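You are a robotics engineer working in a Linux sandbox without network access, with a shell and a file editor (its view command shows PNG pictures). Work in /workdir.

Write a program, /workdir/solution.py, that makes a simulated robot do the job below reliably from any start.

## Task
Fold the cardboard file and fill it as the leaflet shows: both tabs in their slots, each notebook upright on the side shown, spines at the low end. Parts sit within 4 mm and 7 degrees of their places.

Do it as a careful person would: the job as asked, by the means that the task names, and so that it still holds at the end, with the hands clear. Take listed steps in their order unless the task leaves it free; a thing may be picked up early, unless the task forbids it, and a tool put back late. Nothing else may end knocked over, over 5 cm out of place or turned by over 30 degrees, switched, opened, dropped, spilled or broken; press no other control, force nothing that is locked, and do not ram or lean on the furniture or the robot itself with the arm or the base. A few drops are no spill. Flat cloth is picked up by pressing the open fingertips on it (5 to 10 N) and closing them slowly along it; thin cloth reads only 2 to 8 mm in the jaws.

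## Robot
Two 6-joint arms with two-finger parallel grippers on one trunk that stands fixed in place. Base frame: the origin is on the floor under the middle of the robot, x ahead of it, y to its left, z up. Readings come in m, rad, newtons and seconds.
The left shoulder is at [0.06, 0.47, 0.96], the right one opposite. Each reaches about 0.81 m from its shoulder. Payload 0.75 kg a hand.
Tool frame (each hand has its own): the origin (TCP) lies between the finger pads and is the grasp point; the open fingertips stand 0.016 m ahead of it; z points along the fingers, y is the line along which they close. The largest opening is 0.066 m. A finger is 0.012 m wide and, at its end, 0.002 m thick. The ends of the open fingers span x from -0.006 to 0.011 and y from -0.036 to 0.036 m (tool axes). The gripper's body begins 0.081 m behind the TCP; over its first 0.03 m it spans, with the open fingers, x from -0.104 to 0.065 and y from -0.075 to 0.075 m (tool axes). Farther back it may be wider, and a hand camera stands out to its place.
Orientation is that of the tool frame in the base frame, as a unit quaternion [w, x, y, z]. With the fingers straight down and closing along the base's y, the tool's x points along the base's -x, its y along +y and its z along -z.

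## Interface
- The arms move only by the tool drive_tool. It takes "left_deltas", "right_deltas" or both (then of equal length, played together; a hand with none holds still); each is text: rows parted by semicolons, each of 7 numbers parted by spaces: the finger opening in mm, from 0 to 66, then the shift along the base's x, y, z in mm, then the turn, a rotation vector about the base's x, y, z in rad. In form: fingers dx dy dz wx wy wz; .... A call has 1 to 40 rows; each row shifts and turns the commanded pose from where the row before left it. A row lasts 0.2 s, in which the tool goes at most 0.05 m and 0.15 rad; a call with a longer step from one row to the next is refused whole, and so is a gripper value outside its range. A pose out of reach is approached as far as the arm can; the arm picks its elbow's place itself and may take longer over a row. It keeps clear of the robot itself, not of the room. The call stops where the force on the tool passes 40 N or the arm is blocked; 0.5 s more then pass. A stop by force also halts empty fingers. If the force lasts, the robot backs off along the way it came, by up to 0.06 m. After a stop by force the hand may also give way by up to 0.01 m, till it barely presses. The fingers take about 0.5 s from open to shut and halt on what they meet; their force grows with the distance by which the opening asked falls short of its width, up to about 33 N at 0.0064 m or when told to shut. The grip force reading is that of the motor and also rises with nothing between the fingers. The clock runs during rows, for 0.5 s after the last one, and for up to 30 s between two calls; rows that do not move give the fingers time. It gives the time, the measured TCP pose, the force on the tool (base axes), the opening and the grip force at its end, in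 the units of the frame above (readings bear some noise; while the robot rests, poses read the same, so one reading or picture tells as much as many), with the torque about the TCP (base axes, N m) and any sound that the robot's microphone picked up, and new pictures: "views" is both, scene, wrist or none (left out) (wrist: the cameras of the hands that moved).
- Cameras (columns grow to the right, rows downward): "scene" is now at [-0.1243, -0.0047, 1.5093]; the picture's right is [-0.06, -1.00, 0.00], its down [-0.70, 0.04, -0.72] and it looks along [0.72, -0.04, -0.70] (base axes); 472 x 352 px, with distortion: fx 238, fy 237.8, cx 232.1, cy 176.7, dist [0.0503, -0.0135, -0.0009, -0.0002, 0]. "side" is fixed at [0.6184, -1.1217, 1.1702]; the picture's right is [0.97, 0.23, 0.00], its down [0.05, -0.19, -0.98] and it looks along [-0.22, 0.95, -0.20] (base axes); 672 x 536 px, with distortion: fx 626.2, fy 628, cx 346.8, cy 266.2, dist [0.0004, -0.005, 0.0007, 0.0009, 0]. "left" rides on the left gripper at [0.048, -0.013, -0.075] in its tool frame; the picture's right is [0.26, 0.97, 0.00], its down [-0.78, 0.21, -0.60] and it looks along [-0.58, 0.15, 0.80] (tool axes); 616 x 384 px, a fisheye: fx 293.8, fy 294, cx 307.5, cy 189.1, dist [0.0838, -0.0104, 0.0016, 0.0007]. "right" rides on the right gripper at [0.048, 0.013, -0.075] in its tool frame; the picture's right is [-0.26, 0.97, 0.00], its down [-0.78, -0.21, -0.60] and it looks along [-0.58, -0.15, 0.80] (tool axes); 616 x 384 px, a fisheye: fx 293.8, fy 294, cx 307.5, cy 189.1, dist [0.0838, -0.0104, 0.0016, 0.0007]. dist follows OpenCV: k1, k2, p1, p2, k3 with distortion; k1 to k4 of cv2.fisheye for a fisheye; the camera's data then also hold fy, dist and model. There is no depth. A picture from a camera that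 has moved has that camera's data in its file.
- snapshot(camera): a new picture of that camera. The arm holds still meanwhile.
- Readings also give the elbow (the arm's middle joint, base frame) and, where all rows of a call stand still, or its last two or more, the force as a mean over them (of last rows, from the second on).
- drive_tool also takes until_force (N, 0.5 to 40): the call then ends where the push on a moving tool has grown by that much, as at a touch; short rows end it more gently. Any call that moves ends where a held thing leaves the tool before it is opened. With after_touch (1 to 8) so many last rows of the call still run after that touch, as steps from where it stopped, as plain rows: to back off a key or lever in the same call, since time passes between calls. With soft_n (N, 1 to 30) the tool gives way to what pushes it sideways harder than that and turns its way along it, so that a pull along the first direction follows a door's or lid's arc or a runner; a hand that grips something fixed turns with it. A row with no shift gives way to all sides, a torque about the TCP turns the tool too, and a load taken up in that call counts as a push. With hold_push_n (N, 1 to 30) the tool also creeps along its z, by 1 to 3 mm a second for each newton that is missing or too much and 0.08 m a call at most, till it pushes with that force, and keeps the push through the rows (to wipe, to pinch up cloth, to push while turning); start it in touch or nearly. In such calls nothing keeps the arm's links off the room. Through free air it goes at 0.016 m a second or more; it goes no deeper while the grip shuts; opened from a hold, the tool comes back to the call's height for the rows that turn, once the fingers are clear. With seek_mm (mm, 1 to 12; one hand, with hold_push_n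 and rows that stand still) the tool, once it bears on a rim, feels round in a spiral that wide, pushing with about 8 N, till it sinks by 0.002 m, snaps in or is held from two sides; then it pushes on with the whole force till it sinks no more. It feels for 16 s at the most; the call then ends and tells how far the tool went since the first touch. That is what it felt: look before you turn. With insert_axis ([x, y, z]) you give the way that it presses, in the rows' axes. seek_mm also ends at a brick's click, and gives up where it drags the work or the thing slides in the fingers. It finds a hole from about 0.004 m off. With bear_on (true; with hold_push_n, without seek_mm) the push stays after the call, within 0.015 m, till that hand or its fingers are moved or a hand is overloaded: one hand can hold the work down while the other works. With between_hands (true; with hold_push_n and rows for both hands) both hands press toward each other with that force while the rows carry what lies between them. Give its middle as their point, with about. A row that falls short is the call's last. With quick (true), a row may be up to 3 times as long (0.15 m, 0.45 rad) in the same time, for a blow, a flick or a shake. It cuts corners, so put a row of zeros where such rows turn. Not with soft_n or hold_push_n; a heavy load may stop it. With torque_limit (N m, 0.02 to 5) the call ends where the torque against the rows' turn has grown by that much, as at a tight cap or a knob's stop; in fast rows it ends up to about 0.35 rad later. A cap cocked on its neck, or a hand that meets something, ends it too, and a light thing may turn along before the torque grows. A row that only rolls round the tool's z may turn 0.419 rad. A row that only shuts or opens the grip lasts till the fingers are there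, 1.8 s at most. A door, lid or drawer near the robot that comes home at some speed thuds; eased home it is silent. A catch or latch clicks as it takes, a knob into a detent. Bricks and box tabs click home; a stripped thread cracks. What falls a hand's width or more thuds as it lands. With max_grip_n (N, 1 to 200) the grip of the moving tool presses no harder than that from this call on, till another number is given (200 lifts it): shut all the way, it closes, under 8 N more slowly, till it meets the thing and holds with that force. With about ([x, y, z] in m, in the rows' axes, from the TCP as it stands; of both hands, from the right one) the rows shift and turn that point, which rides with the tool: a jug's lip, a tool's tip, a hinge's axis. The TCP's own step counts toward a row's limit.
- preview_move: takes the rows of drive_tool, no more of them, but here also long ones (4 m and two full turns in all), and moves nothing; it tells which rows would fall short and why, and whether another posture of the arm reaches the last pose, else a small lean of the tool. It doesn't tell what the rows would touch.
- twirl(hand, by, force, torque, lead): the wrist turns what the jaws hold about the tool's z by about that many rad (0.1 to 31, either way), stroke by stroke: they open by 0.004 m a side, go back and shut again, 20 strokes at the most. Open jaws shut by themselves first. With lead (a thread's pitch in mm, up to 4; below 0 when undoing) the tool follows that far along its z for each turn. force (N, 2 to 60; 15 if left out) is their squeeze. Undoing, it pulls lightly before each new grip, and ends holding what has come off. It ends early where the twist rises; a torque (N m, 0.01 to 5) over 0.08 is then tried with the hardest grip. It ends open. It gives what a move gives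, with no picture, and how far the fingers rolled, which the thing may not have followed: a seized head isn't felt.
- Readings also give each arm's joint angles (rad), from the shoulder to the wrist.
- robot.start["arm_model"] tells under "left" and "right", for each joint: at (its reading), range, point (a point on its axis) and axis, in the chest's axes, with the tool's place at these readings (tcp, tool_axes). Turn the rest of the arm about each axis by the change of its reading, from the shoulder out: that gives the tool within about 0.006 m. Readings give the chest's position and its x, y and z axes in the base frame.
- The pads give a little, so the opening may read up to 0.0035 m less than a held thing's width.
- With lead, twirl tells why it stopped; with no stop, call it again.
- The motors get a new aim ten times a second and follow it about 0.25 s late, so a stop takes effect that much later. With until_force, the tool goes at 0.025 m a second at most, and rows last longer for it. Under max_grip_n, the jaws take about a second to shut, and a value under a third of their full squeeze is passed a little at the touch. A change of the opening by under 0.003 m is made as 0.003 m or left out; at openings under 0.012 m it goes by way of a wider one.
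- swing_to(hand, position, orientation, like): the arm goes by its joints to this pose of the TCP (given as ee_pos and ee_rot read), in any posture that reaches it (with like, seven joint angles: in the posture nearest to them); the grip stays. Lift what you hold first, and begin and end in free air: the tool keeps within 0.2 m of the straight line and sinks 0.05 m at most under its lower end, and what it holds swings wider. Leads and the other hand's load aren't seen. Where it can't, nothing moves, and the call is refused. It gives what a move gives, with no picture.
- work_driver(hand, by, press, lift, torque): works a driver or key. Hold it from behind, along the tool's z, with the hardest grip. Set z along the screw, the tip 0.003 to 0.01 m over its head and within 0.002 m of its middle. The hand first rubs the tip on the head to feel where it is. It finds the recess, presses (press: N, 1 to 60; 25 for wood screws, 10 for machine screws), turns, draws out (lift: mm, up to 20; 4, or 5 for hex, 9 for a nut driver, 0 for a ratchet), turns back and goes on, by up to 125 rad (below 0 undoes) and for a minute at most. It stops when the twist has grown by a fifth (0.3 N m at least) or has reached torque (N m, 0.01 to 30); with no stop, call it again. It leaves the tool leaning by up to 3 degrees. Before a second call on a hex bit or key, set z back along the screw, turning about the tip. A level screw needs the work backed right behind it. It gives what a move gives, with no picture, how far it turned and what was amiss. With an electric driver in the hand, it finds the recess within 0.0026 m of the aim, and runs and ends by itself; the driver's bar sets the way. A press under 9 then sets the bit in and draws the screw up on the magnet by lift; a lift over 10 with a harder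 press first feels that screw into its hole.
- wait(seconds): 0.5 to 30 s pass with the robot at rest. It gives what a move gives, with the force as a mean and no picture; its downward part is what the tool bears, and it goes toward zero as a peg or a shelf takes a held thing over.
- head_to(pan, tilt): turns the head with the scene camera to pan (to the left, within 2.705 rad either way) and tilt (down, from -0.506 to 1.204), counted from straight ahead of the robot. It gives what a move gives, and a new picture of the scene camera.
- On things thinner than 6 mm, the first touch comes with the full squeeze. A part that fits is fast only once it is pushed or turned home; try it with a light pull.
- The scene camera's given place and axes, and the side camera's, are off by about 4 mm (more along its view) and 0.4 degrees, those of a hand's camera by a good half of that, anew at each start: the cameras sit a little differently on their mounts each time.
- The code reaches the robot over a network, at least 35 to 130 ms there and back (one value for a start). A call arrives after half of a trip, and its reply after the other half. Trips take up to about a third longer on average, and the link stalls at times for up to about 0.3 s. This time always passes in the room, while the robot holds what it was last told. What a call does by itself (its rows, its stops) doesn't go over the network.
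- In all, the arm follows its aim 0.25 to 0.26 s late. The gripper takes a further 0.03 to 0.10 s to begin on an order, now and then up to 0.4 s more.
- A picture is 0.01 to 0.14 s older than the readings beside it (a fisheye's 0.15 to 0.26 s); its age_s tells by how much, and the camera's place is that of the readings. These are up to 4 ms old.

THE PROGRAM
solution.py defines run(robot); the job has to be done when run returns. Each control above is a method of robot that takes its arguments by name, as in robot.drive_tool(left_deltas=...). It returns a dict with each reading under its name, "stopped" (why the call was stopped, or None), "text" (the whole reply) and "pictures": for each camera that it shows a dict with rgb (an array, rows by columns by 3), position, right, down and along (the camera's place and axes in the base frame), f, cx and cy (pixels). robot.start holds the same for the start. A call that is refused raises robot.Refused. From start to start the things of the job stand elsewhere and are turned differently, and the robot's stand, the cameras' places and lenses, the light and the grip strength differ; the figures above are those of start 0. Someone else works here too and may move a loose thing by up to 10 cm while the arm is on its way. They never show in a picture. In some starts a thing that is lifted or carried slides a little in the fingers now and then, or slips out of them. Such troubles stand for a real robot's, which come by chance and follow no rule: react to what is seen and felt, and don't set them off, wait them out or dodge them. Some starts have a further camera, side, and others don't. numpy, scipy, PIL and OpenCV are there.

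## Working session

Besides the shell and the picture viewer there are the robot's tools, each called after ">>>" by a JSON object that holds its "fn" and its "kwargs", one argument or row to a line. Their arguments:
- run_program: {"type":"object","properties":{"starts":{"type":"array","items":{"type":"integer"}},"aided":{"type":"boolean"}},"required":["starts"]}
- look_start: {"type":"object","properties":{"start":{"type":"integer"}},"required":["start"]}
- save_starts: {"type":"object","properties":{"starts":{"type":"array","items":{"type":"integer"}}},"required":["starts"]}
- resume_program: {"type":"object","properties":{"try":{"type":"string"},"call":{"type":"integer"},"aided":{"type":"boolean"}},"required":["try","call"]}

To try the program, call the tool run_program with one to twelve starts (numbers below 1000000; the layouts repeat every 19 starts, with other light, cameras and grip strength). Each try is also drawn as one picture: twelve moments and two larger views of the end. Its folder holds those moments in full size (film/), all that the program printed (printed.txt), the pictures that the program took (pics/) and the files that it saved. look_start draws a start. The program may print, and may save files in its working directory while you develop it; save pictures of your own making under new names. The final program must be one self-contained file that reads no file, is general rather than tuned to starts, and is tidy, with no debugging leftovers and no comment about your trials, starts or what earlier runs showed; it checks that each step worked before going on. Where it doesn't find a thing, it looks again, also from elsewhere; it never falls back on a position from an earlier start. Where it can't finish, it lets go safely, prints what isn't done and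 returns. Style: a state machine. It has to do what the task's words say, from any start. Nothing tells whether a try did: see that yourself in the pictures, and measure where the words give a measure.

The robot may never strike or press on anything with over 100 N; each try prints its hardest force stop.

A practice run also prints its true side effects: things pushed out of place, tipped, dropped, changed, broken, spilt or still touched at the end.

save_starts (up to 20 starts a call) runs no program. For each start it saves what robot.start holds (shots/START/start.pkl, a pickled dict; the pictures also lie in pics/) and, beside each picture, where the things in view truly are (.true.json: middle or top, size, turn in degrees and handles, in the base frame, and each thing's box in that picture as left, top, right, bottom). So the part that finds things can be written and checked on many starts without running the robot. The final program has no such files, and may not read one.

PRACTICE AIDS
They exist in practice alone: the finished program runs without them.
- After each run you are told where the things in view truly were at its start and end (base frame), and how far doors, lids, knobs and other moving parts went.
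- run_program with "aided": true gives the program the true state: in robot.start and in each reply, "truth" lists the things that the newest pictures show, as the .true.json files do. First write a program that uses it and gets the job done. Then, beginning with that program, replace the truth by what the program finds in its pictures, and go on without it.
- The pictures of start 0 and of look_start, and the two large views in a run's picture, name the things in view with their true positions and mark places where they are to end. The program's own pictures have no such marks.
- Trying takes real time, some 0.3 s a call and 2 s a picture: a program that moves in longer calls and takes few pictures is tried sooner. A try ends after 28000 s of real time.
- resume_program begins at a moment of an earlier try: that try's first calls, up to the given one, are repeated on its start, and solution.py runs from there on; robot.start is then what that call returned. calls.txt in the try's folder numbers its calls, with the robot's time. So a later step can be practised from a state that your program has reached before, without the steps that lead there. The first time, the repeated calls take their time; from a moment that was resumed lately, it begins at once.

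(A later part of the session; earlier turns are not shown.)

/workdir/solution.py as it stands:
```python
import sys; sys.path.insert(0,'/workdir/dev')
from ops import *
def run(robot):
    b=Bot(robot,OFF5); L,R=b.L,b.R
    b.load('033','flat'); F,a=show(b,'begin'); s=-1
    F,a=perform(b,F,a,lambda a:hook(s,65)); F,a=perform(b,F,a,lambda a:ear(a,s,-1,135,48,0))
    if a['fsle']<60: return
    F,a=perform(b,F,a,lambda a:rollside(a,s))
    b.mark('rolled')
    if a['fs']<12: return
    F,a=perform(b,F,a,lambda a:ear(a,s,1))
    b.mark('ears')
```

```bash
cd /workdir; for r in 024 025 026 027 028 030 031; do echo "== $r"; cat runs/${r}_start5/solution.py | tail -n +5; cat runs/${r}_start5/out.txt | cut -c1-150 | grep -v TEXT; done
```

```text
== 024
    e=b.load('023','curled'); g=e['g']; W,a=show(b,'begin')
    sg=np.sign(g[2,1])
    def push(h1,h3,pitch,op,r=-205):
        q=pt(frame('liw',dict(low=h1,lwt=22,liw=h3)),(r,0,0)); z=dirv(180,pitch); n=np.array([-np.sin(np.radians(pitch)),0,np.cos(np.radians(pitch))])
        return tool(W,q-n*op/2,z,-n*sg)
    L.move(push(77,61,24,10),op=10); L.move(push(77,61,45,26),op=26); L.move(push(77,64,72,30),op=30); show(b,'rolled')
    for h1,h3 in ((80,85),(85,105),(88,122)):
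        L.move(push(h1,h3-8,78,30),push(h1,h3,78,30),v=0.006); show(b,'push %d'%h3)
    b.wait(2); L.move(push(85,100,78,30),push(78,60,78,30),v=0.01); L.move(up(L.aim(),60)); F,a=show(b,'free'); b.mark('free')
    def jaws(xo,xi,z): return tool(F,((xo+xi)/2,0,z),(0,0,-1),(1,0,0))
    X=begin(b,L,[jaws(-112,-50,130),jaws(-112,-50,20)])
    L.move(jaws(-112,-50,95)@X,op=62)
    for xo,xi,z in ((-112,-50,60),(-108,-52,40),(-104,-62,27),(-100,-75,20),(-99,-85,18)):
        L.move(jaws(xo,xi,z)@X,op=xi-xo,v=0.006); show(b,'pinch %d'%xi)
    L.grip(0); F,a=show(b,'shut'); b.mark('shut'); b.snap('left')
    L.grip(40); show(b,'open'); L.move(up(L.aim(),90)); show(b,'free'); b.snap('left'); b.mark('free2')
begin {'liw': 61, 'lwt': 21, 'low': 77, 'fsle': 80, 'ssle': 79, 'fs': 51, 'ss': 48} [392. 255. 740.] [-91.   0.   0.] op 1.7 [-4.3  5.2  2.8]
rolled {'liw': 68, 'lwt': 20, 'low': 77, 'fsle': 79, 'ssle': 79, 'fs': 51, 'ss': 48} [393. 250. 740.] [-91.  -0.   0.] op 29.9 [ 6.1 -4.2 -1.1]
push 85 {'liw': 90, 'lwt': 21, 'low': 78, 'fsle': 80, 'ssle': 80, 'fs': 50, 'ss': 48} [394. 249. 740.] [-91.   0.   0.] op 29.9 [ 2.5 -1.1  4.1]
push 105 {'liw': 117, 'lwt': 19, 'low': 70, 'fsle': 76, 'ssle': 76, 'fs': 50, 'ss': 48} [393. 249. 740.] [-91.  -0.   0.] op 29.9 [ 1.1 -2.2  4.5]
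push 122 {'liw': 132, 'lwt': 18, 'low': 57, 'fsle': 76, 'ssle': 76, 'fs': 50, 'ss': 48} [393. 249. 740.] [-91.  -0.   0.] op 29.9 [ 1.9 -1.6  3.4]
free {'liw': 74, 'lwt': 8, 'low': 37, 'fsle': 73, 'ssle': 76, 'fs': 50, 'ss': 48} [393. 249. 740.] [-91.  -0.   0.] op 29.9 [-1.1  0.3 -4.2]
MARK free 17 315.5
margin 0.67 table 92 1 0
pinch -50 {'liw': 72, 'lwt': 8, 'low': 30, 'fsle': 73, 'ssle': 76, 'fs': 50, 'ss': 48} [393. 249. 740.] [-91.  -0.   0.] op 61.9 [ 1.7 -1.5  2.2]
pinch -52 {'liw': 72, 'lwt': 8, 'low': 29, 'fsle': 73, 'ssle': 76, 'fs': 50, 'ss': 48} [393. 249. 740.] [-91.  -0.   0.] op 55.8 [1.2 0.  2.6]
pinch -62 {'liw': 72, 'lwt': 8, 'low': 29, 'fsle': 73, 'ssle': 76, 'fs': 50, 'ss': 48} [393. 249. 740.] [-91.  -0.   0.] op 41.8 [ 2.3 -2.   2.4]
pinch -75 {'liw': 72, 'lwt': 8, 'low': 29, 'fsle': 73, 'ssle': 76, 'fs': 50, 'ss': 48} [393. 249. 740.] [-91.  -0.   0.] op 24.8 [ 2.  -0.5  2.2]
pinch -85 {'liw': 72, 'lwt': 8, 'low': 29, 'fsle': 73, 'ssle': 76, 'fs': 50, 'ss': 48} [393. 249. 740.] [-91.  -0.   0.] op 13.9 [ 1.1 -1.2  2.6]
shut {'liw': 72, 'lwt': 8, 'low': 29, 'fsle': 73, 'ssle': 76, 'fs': 50, 'ss': 48} [393. 249. 740.] [-91.  -0.   0.] op 0.0 [ 1.9 -1.5  2. ]
MARK shut 32 327.0
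open {'liw': 68, 'lwt': 7, 'low': 27, 'fsle': 73, 'ssle': 76, 'fs': 50, 'ss': 48} [393. 249. 740.] [-91.  -0.   0.] op 40.1 [ 1.9 -1.1  1.9]
free {'liw': 67, 'lwt': 7, 'low': 27, 'fsle': 73, 'ssle': 76, 'fs': 50, 'ss': 48} [393. 249. 740.] [-91.  -0.   0.] op 40.1 [-1.8  0.1 -4.7]
MARK free2 39 330.9
== 025
    b.load('023','sides'); F,a=show(b,'begin')
    g=G((-203,0,1.5),(1,0,0)); P=lambda F,h1,h3,h2=10:F@frame('liw',dict(low=h1,lwt=h2,liw=h3))@g
    W=place(0.39,0.26,-90); c=pt(F@frame('liw',a),(-208,0,0))/1000
    U=under(P(F,25,7),c,30,c[2]*1000-750); U0=T(p=-0.03*unit(U[:3,2]*[1,1,0]))@U
    X=begin(b,L,[up(U0,70),U0,U,P(F,25,7),P(W,60,15),P(W,130,10),P(W,80,70)]); g=g@X; U=U@X
    L.move(U0@X,op=30); L.move(U,v=0.008); L.move(*[interp(U,P(F,25,7),k) for k in (.25,.5,.75,1,1,1)],op=[22,15,8,0,0,0],v=1); show(b,'grip')
    L.move(P(W,40,10),P(W,68,15)); L.press((0,0,-12)); W,a=show(b,'pressed'); W=place(*W[:2,3],xyt(W)[2])
    for h in (90,110,130): L.move(P(W,h-10,10),P(W,h,10),v=0.01); show(b,'h1 %d'%h)
    b.wait(2); L.move(P(W,110,15),P(W,88,20),v=0.01); L.press((0,0,-3)); show(b,'back'); L.move(P(W,88,40),P(W,88,65),v=0.01); L.press((0,0,0)); W,a=show(b,'curled'); b.mark('curled',g=g); W=place(*W[:2,3],xyt(W)[2])
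    sg=np.sign(g[2,1])
    def push(h1,h3,pitch,op,r=-205):
        q=pt(frame('liw',dict(low=h1,lwt=22,liw=h3)),(r,0,0)); z=dirv(180,pitch); n=np.array([-np.sin(np.radians(pitch)),0,np.cos(np.radians(pitch))])
        return tool(W,q-n*op/2,z,-n*sg)
    L.move(push(88,55,24,10),op=10); L.move(push(88,55,45,26),op=26); L.move(push(88,60,65,30),op=30); show(b,'rolled')
    for h1,h3 in ((88,85),(90,105),(92,122)):
        L.move(push(h1,h3-8,65,30),push(h1,h3,65,30),v=0.006); show(b,'push %d'%h3)
    b.wait(2); L.move(push(88,100,70,30),push(80,60,78,30),v=0.01); L.move(up(L.aim(),60)); F,a=show(b,'free'); b.mark('free')
    def jaws(xo,xi,z): return tool(F,((xo+xi)/2,0,z),(0,0,-1),(1,0,0))
    X=begin(b,L,[jaws(-112,-50,130),jaws(-112,-50,20)])
    L.move(jaws(-122,-58,95)@X,op=64)
    for xo,xi,z in ((-122,-58,60),(-116,-56,45),(-108,-62,30),(-101,-75,22),(-99,-85,18)):
        L.move(jaws(xo,xi,z)@X,op=xi-xo,v=0.006); show(b,'pinch %d'%xi)
    L.grip(0); F,a=show(b,'shut'); b.mark('shut'); b.snap('left')
    L.grip(40); show(b,'open'); L.move(up(L.aim(),90)); show(b,'free'); b.snap('left'); b.mark('free2')
begin {'fsle': 75, 'fs': 52, 'low': 13, 'ssle': 75, 'lwt': 3, 'liw': 7, 'ss': 48} [396. 245. 740.] [-91.  -0.   0.] op 23.8 [-0.5 -1.4 -4.7]
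margin 0.35 table 40 1 0
grip {'fsle': 75, 'fs': 52, 'low': 24, 'ssle': 75, 'lwt': 7, 'liw': 11, 'ss': 48} [396. 248. 740.] [-91.   0.  -0.] op 1.7 [ 6.   2.1 -4.4]
pressed {'fsle': 75, 'fs': 51, 'low': 58, 'ssle': 75, 'lwt': 14, 'liw': 21, 'ss': 48} [385. 251. 741.] [-89.  -0.  -1.] op 1.7 [ 2.6 -0.2  3.5]
h1 90 {'fsle': 75, 'fs': 51, 'low': 69, 'ssle': 75, 'lwt': 18, 'liw': 24, 'ss': 48} [385. 231. 740.] [-89.  -0.  -0.] op 1.7 [-5.7  4.7  2.9]
h1 110 {'fsle': 75, 'fs': 51, 'low': 57, 'ssle': 75, 'lwt': 43, 'liw': 30, 'ss': 48} [385. 199. 740.] [-90.   0.   0.] op 1.7 [-5.2  5.9  2.7]
h1 130 {'fsle': 75, 'fs': 51, 'low': 35, 'ssle': 75, 'lwt': 87, 'liw': 28, 'ss': 48} [386. 165. 740.] [-90.  -0.   0.] op 1.7 [-5.7  7.3  3.5]
back {'fsle': 75, 'fs': 51, 'low': 42, 'ssle': 75, 'lwt': 55, 'liw': 16, 'ss': 48, 'tow': 4} [386. 215. 749.] [-90.   5.  -0.] op 1.7 [ 0.4 -1.1 -3.4]
curled {'fsle': 75, 'fs': 51, 'low': 54, 'ssle': 75, 'lwt': 83, 'liw': 23, 'ss': 48, 'tow': 3} [388. 225. 745.] [-90.   3.   0.] op 1.7 [ 1.3 -0.9 -3.
MARK curled 24 312.3
rolled {'fsle': 75, 'fs': 51, 'low': 50, 'ssle': 75, 'lwt': 87, 'liw': 22, 'ss': 48} [389. 200. 740.] [-90.   0.  -0.] op 29.9 [ 4.4 -4.6 -2.3]
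push 85 {'fsle': 75, 'fs': 51, 'low': 43, 'ssle': 75, 'lwt': 105, 'liw': 24, 'ss': 48} [389. 199. 740.] [-91.   0.  -0.] op 29.9 [ 1.  -2.9  3.1]
push 105 {'fsle': 74, 'fs': 49, 'low': 35, 'ssle': 75, 'lwt': 120, 'liw': 24, 'ss': 48} [389. 199. 740.] [-91.   0.  -0.] op 29.9 [ 0.9 -2.1  4.5]
push 122 {'fsle': 51, 'fs': 44, 'low': 22, 'ssle': 52, 'lwt': 120, 'liw': 35, 'ss': 43} [389. 199. 740.] [-91.  -0.   0.] op 30.3 [-0.1 -2.2  6.8]
free {'fsle': 60, 'fs': 44, 'low': 27, 'ssle': 60, 'lwt': 70, 'liw': 16, 'ss': 43} [388. 197. 740.] [-90.  -0.  -0.] op 29.9 [-1.8  0.2 -3.9]
MARK free 39 327.1
margin 0.71 table 92 1 0
pinch -58 {'fsle': 60, 'fs': 44, 'low': 20, 'ssle': 60, 'lwt': 67, 'liw': 16, 'ss': 43} [388. 197. 740.] [-90.   0.  -0.] op 63.9 [ 1.6 -0.1  2.8]
pinch -56 {'fsle': 60, 'fs': 44, 'low': 20, 'ssle': 60, 'lwt': 67, 'liw': 16, 'ss': 43} [388. 197. 740.] [-90.   0.  -0.] op 59.8 [ 0.2 -1.1  3.3]
pinch -62 {'fsle': 60, 'fs': 44, 'low': 20, 'ssle': 60, 'lwt': 67, 'liw': 16, 'ss': 43} [388. 197. 740.] [-90.   0.  -0.] op 45.9 [ 2.1 -0.6  3.2]
pinch -75 {'fsle': 60, 'fs': 44, 'low': 20, 'ssle': 60, 'lwt': 67, 'liw': 16, 'ss': 43} [388. 197. 740.] [-90.   0.  -0.] op 25.8 [ 1.7 -1.6  3.9]
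pinch -85 {'fsle': 60, 'fs': 44, 'low': 20, 'ssle': 60, 'lwt': 67, 'liw': 16, 'ss': 43} [388. 197. 740.] [-90.   0.  -0.] op 13.9 [ 1.2 -1.9  4. ]
shut {'fsle': 60, 'fs': 44, 'low': 20, 'ssle': 60, 'lwt': 67, 'liw': 16, 'ss': 43} [388. 197. 740.] [-90.   0.  -0.] op 0.0 [ 1.1 -2.5  1.5]
MARK shut 54 338.4
open {'fsle': 60, 'fs': 44, 'low': 19, 'ssle': 60, 'lwt': 65, 'liw': 15, 'ss': 43} [388. 197. 740.] [-90.  -0.  -0.] op 40.1 [-0.2  0.2  2.7]
free {'fsle': 60, 'fs': 44, 'low': 19, 'ssle': 60, 'lwt': 64, 'liw': 15, 'ss': 43} [388. 197. 740.] [-90.  -0.  -0.] op 40.1 [-0.7  0.9 -4.9]
MARK free2 61 342.3
== 026
    b.load('023','sides'); F,a=show(b,'begin')
    F,a=foldop(b,'low',F,a,(-138,-17),38,50,135,W2=place(0.39,0.26,-90)); b.mark('wall')
    g=G((-203,0,1.5),(1,0,0)); P=lambda F,h1,h3,h2=10:F@frame('liw',dict(low=h1,lwt=h2,liw=h3))@g
    U=P(F,a['low'],a['liw'],a['lwt']); W=F
    X=begin(b,L,[back(U,50),U,P(W,88,65)]); g=g@X
    L.move(back(U,30)@X,U@X,op=30); L.grip(0); show(b,'grip')
    L.move(P(W,85,20),P(W,88,40),P(W,88,65),v=0.01); W,a=show(b,'curled'); b.mark('curled',g=g); W=place(*W[:2,3],xyt(W)[2])
    sg=np.sign(g[2,1])
    def push(h1,h3,pitch,op,r=-205):
        q=pt(frame('liw',dict(low=h1,lwt=22,liw=h3)),(r,0,0)); z=dirv(180,pitch); n=np.array([-np.sin(np.radians(pitch)),0,np.cos(np.radians(pitch))])
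        return tool(W,q-n*op/2,z,-n*sg)
    L.move(push(88,55,24,10),op=10); L.move(push(88,55,45,26),op=26); L.move(push(88,60,65,30),op=30); show(b,'rolled')
    for h1,h3 in ((88,85),(90,105),(92,122)):
        L.move(push(h1,h3-8,65,30),push(h1,h3,65,30),v=0.006); show(b,'push %d'%h3)
    b.wait(2); L.move(push(88,100,70,30),push(80,60,78,30),v=0.01); L.move(up(L.aim(),60)); F,a=show(b,'free'); b.mark('free')
    def jaws(xo,xi,z): return tool(F,((xo+xi)/2,0,z),(0,0,-1),(1,0,0))
    X=begin(b,L,[jaws(-112,-50,130),jaws(-112,-50,20)])
    L.move(jaws(-122,-58,95)@X,op=64)
    for xo,xi,z in ((-122,-58,60),(-116,-56,45),(-108,-62,30),(-101,-75,22),(-99,-85,18)):
        L.move(jaws(xo,xi,z)@X,op=xi-xo,v=0.006); show(b,'pinch %d'%xi)
    L.grip(0); F,a=show(b,'shut'); b.mark('shut'); b.snap('left')
    L.grip(40); show(b,'open'); L.move(up(L.aim(),90)); show(b,'free'); b.snap('left'); b.mark('free2')
begin {'fsle': 75, 'fs': 52, 'low': 13, 'ssle': 75, 'lwt': 3, 'liw': 7, 'ss': 48} [396. 245. 740.] [-91.  -0.   0.] op 23.8 [-0.5 -1.4 -4.7]
margin 0.29 table 18 1 1
grip {'fsle': 75, 'fs': 51, 'low': 48, 'ssle': 75, 'lwt': 3, 'liw': 7, 'ss': 48} [395. 240. 740.] [-93.  -0.  -0.] op 2.0 [ 3.5  0.8 -6.3]
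fold 135 {'fsle': 140, 'fs': 22, 'low': 131, 'ssle': 147, 'lwt': 3, 'liw': 7, 'ss': 29, 'tow': 1} [408. 254. 743.] [-90.   0.   4.] op 2.7 [-1.3  5.7 
free low {'fsle': 82, 'fs': 37, 'low': 73, 'ssle': 81, 'lwt': 3, 'liw': 7, 'ss': 38} [403. 265. 740.] [-90.  -0.   0.] op 23.8 [ 0.3  0.7 -1.7]
MARK wall 16 304.4
margin 0.29 table 32 1 0
grip {'fsle': 82, 'fs': 37, 'low': 71, 'ssle': 81, 'lwt': 4, 'liw': 7, 'ss': 38} [403. 265. 740.] [-90.  -0.   0.] op 1.7 [3.1 0.5 6.5]
curled {'fsle': 88, 'fs': 37, 'low': 89, 'ssle': 88, 'lwt': 21, 'liw': 52, 'ss': 38} [404. 267. 740.] [-90.   0.   0.] op 1.7 [-4.7  4.6  4.5]
MARK curled 23 314.5
rolled {'fsle': 96, 'fs': 37, 'low': 96, 'ssle': 96, 'lwt': 21, 'liw': 55, 'ss': 38} [405. 267. 740.] [-90.   0.   0.] op 29.9 [ 5.4 -5.  -1.2]
push 85 {'fsle': 96, 'fs': 37, 'low': 95, 'ssle': 96, 'lwt': 21, 'liw': 87, 'ss': 38} [405. 267. 740.] [-90.  -0.   0.] op 29.9 [ 1.  -1.4  3.3]
push 105 {'fsle': 98, 'fs': 37, 'low': 97, 'ssle': 98, 'lwt': 21, 'liw': 111, 'ss': 38} [404. 267. 740.] [-90.  -0.   0.] op 29.9 [ 1.  -2.7  3.1]
push 122 {'fsle': 87, 'fs': 37, 'low': 88, 'ssle': 87, 'lwt': 19, 'liw': 130, 'ss': 38} [405. 267. 740.] [-90.  -0.   0.] op 29.9 [ 2.  -3.   2.2]
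free {'fsle': 82, 'fs': 37, 'low': 74, 'ssle': 81, 'lwt': 9, 'liw': 73, 'ss': 38} [405. 271. 740.] [-90.  -0.   0.] op 29.9 [-0.7  0.  -3.7]
MARK free 38 329.0
margin 0.67 table 92 1 0
pinch -58 {'fsle': 82, 'fs': 37, 'low': 74, 'ssle': 81, 'lwt': 9, 'liw': 73, 'ss': 38} [405. 271. 740.] [-90.  -0.   0.] op 63.9 [ 1.8 -1.2  3. ]
pinch -56 {'fsle': 82, 'fs': 37, 'low': 74, 'ssle': 81, 'lwt': 9, 'liw': 73, 'ss': 38} [405. 271. 740.] [-90.  -0.   0.] op 59.8 [ 1.7 -0.9  3. ]
pinch -62 {'fsle': 82, 'fs': 37, 'low': 74, 'ssle': 81, 'lwt': 6, 'liw': 68, 'ss': 38} [406. 268. 740.] [-90.  -0.   0.] op 45.9 [ 1.8 -0.4  2.4]
pinch -75 {'fsle': 82, 'fs': 37, 'low': 36, 'ssle': 81, 'lwt': 10, 'liw': 73, 'ss': 38} [406. 225. 740.] [-90.  -0.   0.] op 26.2 [ 0.  -0.8  0.3]
pinch -85 {'fsle': 82, 'fs': 37, 'low': 33, 'ssle': 81, 'lwt': 47, 'liw': 36, 'ss': 38} [406. 224. 740.] [-91.  -0.   0.] op 19.0 [ 0.2 -1.4  8.6]
shut {'fsle': 82, 'fs': 37, 'low': 33, 'ssle': 81, 'lwt': 47, 'liw': 36, 'ss': 38} [406. 225. 740.] [-91.  -0.   0.] op 19.0 [ 0.2 -1.2 11.6]
MARK shut 53 340.4
open {'fsle': 82, 'fs': 37, 'low': 41, 'ssle': 81, 'lwt': 22, 'liw': 57, 'ss': 38} [406. 225. 740.] [-91.   0.   0.] op 39.8 [ 1.9 -2.1  3.2]
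free {'fsle': 82, 'fs': 37, 'low': 53, 'ssle': 81, 'lwt': 18, 'liw': 56, 'ss': 38} [406. 229. 740.] [-91.   0.   0.] op 39.8 [-1.4  0.9 -3.9]
MARK free2 60 344.3
== 027
    b.load('026','free'); F,a=show(b,'begin')
    def jaws(xo,xi,z): return tool(F,((xo+xi)/2,0,z),(0,0,-1),(1,0,0))
    X=begin(b,L,[jaws(-112,-50,130),jaws(-112,-50,20)])
    L.move(jaws(-130,-76,100)@X,op=54)
    for xo,xi,z in ((-125,-74,75),(-115,-66,60),(-106,-62,47),(-102,-66,35),(-101,-74,26),(-99,-84,20)):
        L.move(jaws(xo,xi,z)@X,op=xi-xo,v=0.006); show(b,'pinch %d'%z)
    L.grip(0); F,a=show(b,'shut'); b.mark('shut'); b.snap('left')
    L.grip(40); show(b,'open'); L.move(up(L.aim(),90)); show(b,'free'); b.snap('left'); b.mark('free2')
begin {'liw': 73, 'lwt': 9, 'low': 74, 'fsle': 82, 'ssle': 81, 'fs': 37, 'ss': 38} [405. 271. 740.] [-90.  -0.   0.] op 29.9 [-0.2 -0.3 -4.1]
margin 0.67 table 92 1 0
pinch 75 {'liw': 87, 'lwt': 10, 'low': 74, 'fsle': 82, 'ssle': 81, 'fs': 37, 'ss': 38} [405. 271. 740.] [-90.  -0.   0.] op 51.0 [1.4 0.  3.3]
pinch 60 {'liw': 101, 'lwt': 12, 'low': 81, 'fsle': 82, 'ssle': 81, 'fs': 37, 'ss': 38} [405. 271. 740.] [-90.   0.   0.] op 47.9 [0.4 0.7 3.5]
pinch 47 {'liw': 112, 'lwt': 14, 'low': 83, 'fsle': 83, 'ssle': 83, 'fs': 37, 'ss': 38} [405. 271. 740.] [-90.  -0.   0.] op 43.9 [-3.1  0.1  3.9]
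pinch 35 {'liw': 125, 'lwt': 16, 'low': 86, 'fsle': 85, 'ssle': 85, 'fs': 37, 'ss': 38} [405. 270. 740.] [-90.  -0.   0.] op 36.0 [ 1.6 -0.4  3.3]
pinch 26 {'liw': 140, 'lwt': 16, 'low': 83, 'fsle': 83, 'ssle': 83, 'fs': 37, 'ss': 38} [406. 268. 740.] [-90.  -0.   0.] op 26.9 [ 1.5 -0.9  3.2]
pinch 20 {'liw': 154, 'lwt': 17, 'low': 81, 'fsle': 82, 'ssle': 81, 'fs': 37, 'ss': 38} [406. 267. 740.] [-90.   0.   0.] op 15.0 [ 1.8 -2.2  3.6]
shut {'liw': 152, 'lwt': 23, 'low': 90, 'fsle': 89, 'ssle': 89, 'fs': 37, 'ss': 38} [406. 270. 740.] [-90.  -0.   0.] op 8.8 [ 1.8 -1.8 13.1]
MARK shut 19 340.6
open {'liw': 141, 'lwt': 15, 'low': 83, 'fsle': 82, 'ssle': 82, 'fs': 37, 'ss': 38} [406. 271. 740.] [-90.  -0.   0.] op 39.8 [ 0.  -0.7  2. ]
free {'liw': 131, 'lwt': 14, 'low': 68, 'fsle': 82, 'ssle': 81, 'fs': 37, 'ss': 38, 'tow': 4, 'twt': 2, 'tiw': 2} [408. 284. 799.] [-90.  14.  -0.] op
MARK free2 26 344.5
== 028
    b.load('026','wall'); F,a=show(b,'begin')
    g=G((-203,0,1.5),(1,0,0)); P=lambda F,h1,h2,h3:F@frame('liw',dict(low=h1,lwt=h2,liw=h3))@g
    U=P(F,a['low'],a['lwt'],a['liw']); W=F
    X=begin(b,L,[back(U,50),U,P(W,115,30,20)]); g=g@X
    L.move(back(U,30)@X,U@X,op=30); L.grip(0); show(b,'grip')
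    for h in ((90,12,15),(105,14,16),(118,16,18),(120,28,18)): L.move(P(W,*h),v=0.01); W_,a=show(b,'curl')
    b.mark('curled',g=g); W=place(*W_[:2,3],xyt(W_)[2])
    sg=np.sign(g[2,1])
    def push(h1,h2,h3,pitch,op,r=-205):
        q=pt(frame('liw',dict(low=h1,lwt=h2,liw=h3)),(r,0,0)); z=dirv(180,pitch); n=np.array([-np.sin(np.radians(pitch)),0,np.cos(np.radians(pitch))])
        return tool(W,q-n*op/2,z,-n*sg)
    h=(a['low'],a['lwt'],a['liw'])
    L.move(push(*h,24,10),op=10); L.move(push(*h,45,26),op=26); L.move(push(*h,65,30),op=30); show(b,'rolled')
    for h in ((105,60,22),(98,90,25),(92,115,30)):
        L.move(push(*h,65,30),v=0.006); show(b,'push')
    b.wait(2); L.move(push(88,90,25,70,30),push(80,55,18,78,30),v=0.01); L.move(up(L.aim(),60)); F,a=show(b,'free'); b.mark('free')
    def jaws(xo,xi,z): return tool(F,((xo+xi)/2,0,z),(0,0,-1),(1,0,0))
    X=begin(b,L,[jaws(-112,-50,130),jaws(-112,-50,20)])
    L.move(jaws(-130,-76,100)@X,op=54)
    for xo,xi,z in ((-125,-72,72),(-115,-62,55),(-106,-58,42),(-102,-64,30),(-101,-72,22),(-99,-84,18)):
        L.move(jaws(xo,xi,z)@X,op=xi-xo,v=0.006); show(b,'pinch %d'%z)
    L.grip(0); F,a=show(b,'shut'); b.mark('shut'); b.snap('left')
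    L.grip(30); show(b,'open'); b.mark('open')
begin {'liw': 7, 'lwt': 3, 'fsle': 82, 'low': 73, 'fs': 37, 'ssle': 81, 'ss': 38} [403. 265. 740.] [-90.  -0.   0.] op 23.8 [ 1.  -0.5 -2.5]
margin 0.18 table 18 1 0
grip {'liw': 7, 'lwt': 4, 'fsle': 82, 'low': 72, 'fs': 37, 'ssle': 81, 'ss': 38} [402. 265. 740.] [-90.  -0.   0.] op 1.7 [2.2 1.2 6.3]
curl {'liw': 17, 'lwt': 11, 'fsle': 87, 'low': 88, 'fs': 37, 'ssle': 87, 'ss': 38} [403. 262. 740.] [-90.  -0.  -0.] op 1.7 [-5.1  4.3  0.5]
curl {'liw': 19, 'lwt': 14, 'fsle': 105, 'low': 102, 'fs': 37, 'ssle': 105, 'ss': 38} [404. 262. 740.] [-90.  -0.   0.] op 1.7 [-5.8  5.1  2. ]
curl {'liw': 20, 'lwt': 18, 'fsle': 124, 'low': 114, 'fs': 37, 'ssle': 124, 'ss': 38} [404. 261. 740.] [-90.   0.   0.] op 1.7 [-5.   6.3  5. ]
curl {'liw': 24, 'lwt': 25, 'fsle': 129, 'low': 117, 'fs': 37, 'ssle': 129, 'ss': 38} [405. 261. 740.] [-90.  -0.   0.] op 1.7 [-6.5  6.7  5.7]
MARK curled 15 316.8
rolled {'liw': 26, 'lwt': 33, 'fsle': 122, 'low': 113, 'fs': 37, 'ssle': 123, 'ss': 38} [407. 256. 740.] [-90.   0.   0.] op 30.3 [ 6.1 -5.3 -1.8]
push {'liw': 28, 'lwt': 53, 'fsle': 114, 'low': 109, 'fs': 37, 'ssle': 115, 'ss': 38} [407. 260. 740.] [-90.  -0.   0.] op 29.9 [ 0.8 -1.4  3.5]
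push {'liw': 25, 'lwt': 90, 'fsle': 108, 'low': 104, 'fs': 37, 'ssle': 108, 'ss': 38} [407. 261. 740.] [-90.  -0.   0.] op 29.9 [ 1.  -1.2  2.8]
push {'liw': 23, 'lwt': 120, 'fsle': 92, 'low': 92, 'fs': 37, 'ssle': 92, 'ss': 38} [406. 267. 740.] [-90.   0.   0.] op 29.9 [ 1.2 -2.7  2.8]
free {'liw': 12, 'lwt': 68, 'fsle': 82, 'low': 74, 'fs': 37, 'ssle': 81, 'ss': 38} [407. 269. 740.] [-90.  -0.   0.] op 29.9 [-0.3  0.3 -4.4]
MARK free 30 332.0
margin 0.68 table 92 1 0
pinch 72 {'liw': 13, 'lwt': 81, 'fsle': 82, 'low': 74, 'fs': 37, 'ssle': 81, 'ss': 38} [407. 269. 740.] [-90.  -0.   0.] op 54.1 [3.2 0.2 3.7]
pinch 55 {'liw': 15, 'lwt': 96, 'fsle': 82, 'low': 81, 'fs': 37, 'ssle': 81, 'ss': 38} [407. 269. 740.] [-90.  -0.   0.] op 54.1 [-2.2  1.7  3.2]
pinch 42 {'liw': 17, 'lwt': 104, 'fsle': 84, 'low': 84, 'fs': 37, 'ssle': 84, 'ss': 38} [407. 271. 740.] [-90.  -0.   0.] op 47.9 [-3.4  0.9  3. ]
pinch 30 {'liw': 19, 'lwt': 119, 'fsle': 87, 'low': 88, 'fs': 37, 'ssle': 87, 'ss': 38} [406. 269. 740.] [-90.  -0.   0.] op 38.1 [ 2.4 -1.7  4. ]
pinch 22 {'liw': 20, 'lwt': 132, 'fsle': 86, 'low': 87, 'fs': 37, 'ssle': 86, 'ss': 38} [406. 270. 740.] [-90.   0.   0.] op 27.9 [ 1.2 -1.4  2.3]
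pinch 18 {'liw': 19, 'lwt': 138, 'fsle': 82, 'low': 82, 'fs': 37, 'ssle': 82, 'ss': 38} [407. 267. 740.] [-90.  -0.   0.] op 23.1 [-1.5 -3.  20.9]
shut {'liw': 18, 'lwt': 139, 'fsle': 82, 'low': 82, 'fs': 37, 'ssle': 82, 'ss': 38} [407. 267. 740.] [-90.  -0.   0.] op 23.1 [-1.5 -4.1 20.5]
MARK shut 47 343.4
open {'liw': 19, 'lwt': 139, 'fsle': 82, 'low': 81, 'fs': 37, 'ssle': 81, 'ss': 38} [406. 271. 740.] [-90.   0.   0.] op 29.9 [ 0.1 -1.2  2.9]
MARK open 51 345.6
== 030
    b.load('029','open'); L.move(up(L.aim(),120)); F,a=show(b,'begin')
    F,a=foldop(b,'ss',F,a,(15,115),-70,a['ss'],100,lift=False,rel=90); b.mark('ss')
    F,a=foldop(b,'fs',F,a,(-30,-97),48,a['fs']+5,100,lift=False,rel=90); b.mark('fs')
begin {'lwt': 84, 'liw': 95, 'low': 80, 'ssle': 80, 'fsle': 80, 'ss': 38, 'fs': 37} [408. 269. 740.] [-90.  -0.  -0.] op 50.3 [-0.3  0.5 -4.4]
margin -0.25 table 47 0 0
== 031
    b.load('029','open'); L.move(up(L.aim(),120)); F,a=show(b,'begin')
    F,a=foldop(b,'ss',F,a,(-30,97),-48,52,100,rel=90); b.mark('ss')
    F,a=foldop(b,'fs',F,a,(-30,-97),48,55,100,rel=90); b.mark('fs')
begin {'lwt': 84, 'liw': 95, 'low': 80, 'ssle': 80, 'fsle': 80, 'ss': 38, 'fs': 37} [408. 269. 740.] [-90.  -0.  -0.] op 50.3 [-0.3  0.5 -4.4]
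margin 0.20 table 36 0 0
grip {'lwt': 84, 'liw': 95, 'low': 82, 'ssle': 82, 'fsle': 82, 'ss': 43, 'fs': 37} [410. 268. 743.] [-90.  -0.   6.] op 2.0 [ 8.1 -0.9 -1.1]
fold 100 {'lwt': 84, 'liw': 95, 'low': 90, 'ssle': 89, 'fsle': 89, 'ss': 91, 'fs': 37} [407. 269. 744.] [-89.  -0.   7.] op 2.0 [ 7.2 -1.6  1.3]
free ss {'lwt': 84, 'liw': 95, 'low': 89, 'ssle': 88, 'fsle': 88, 'ss': 66, 'fs': 37} [396. 271. 740.] [-86.   0.  -0.] op 23.8 [-0.5 -0.8 -4.8]
MARK ss 17 382.9
margin 0.02 table 48 0 1
grip {'lwt': 84, 'liw': 95, 'low': 89, 'ssle': 88, 'fsle': 88, 'ss': 66, 'fs': 37} [396. 271. 740.] [-86.   0.  -0.] op 0.0 [-2.   0.5 -6. ]
fold 100 {'lwt': 84, 'liw': 95, 'low': 89, 'ssle': 88, 'fsle': 88, 'ss': 66, 'fs': 37} [396. 271. 740.] [-86.   0.  -0.] op 0.0 [-6.1  0.5  1. ]
free fs {'lwt': 84, 'liw': 95, 'low': 89, 'ssle': 88, 'fsle': 88, 'ss': 66, 'fs': 37} [396. 271. 740.] [-86.   0.  -0.] op 24.1 [-1.  -1.5 -5.6]
MARK fs 31 402.2
```

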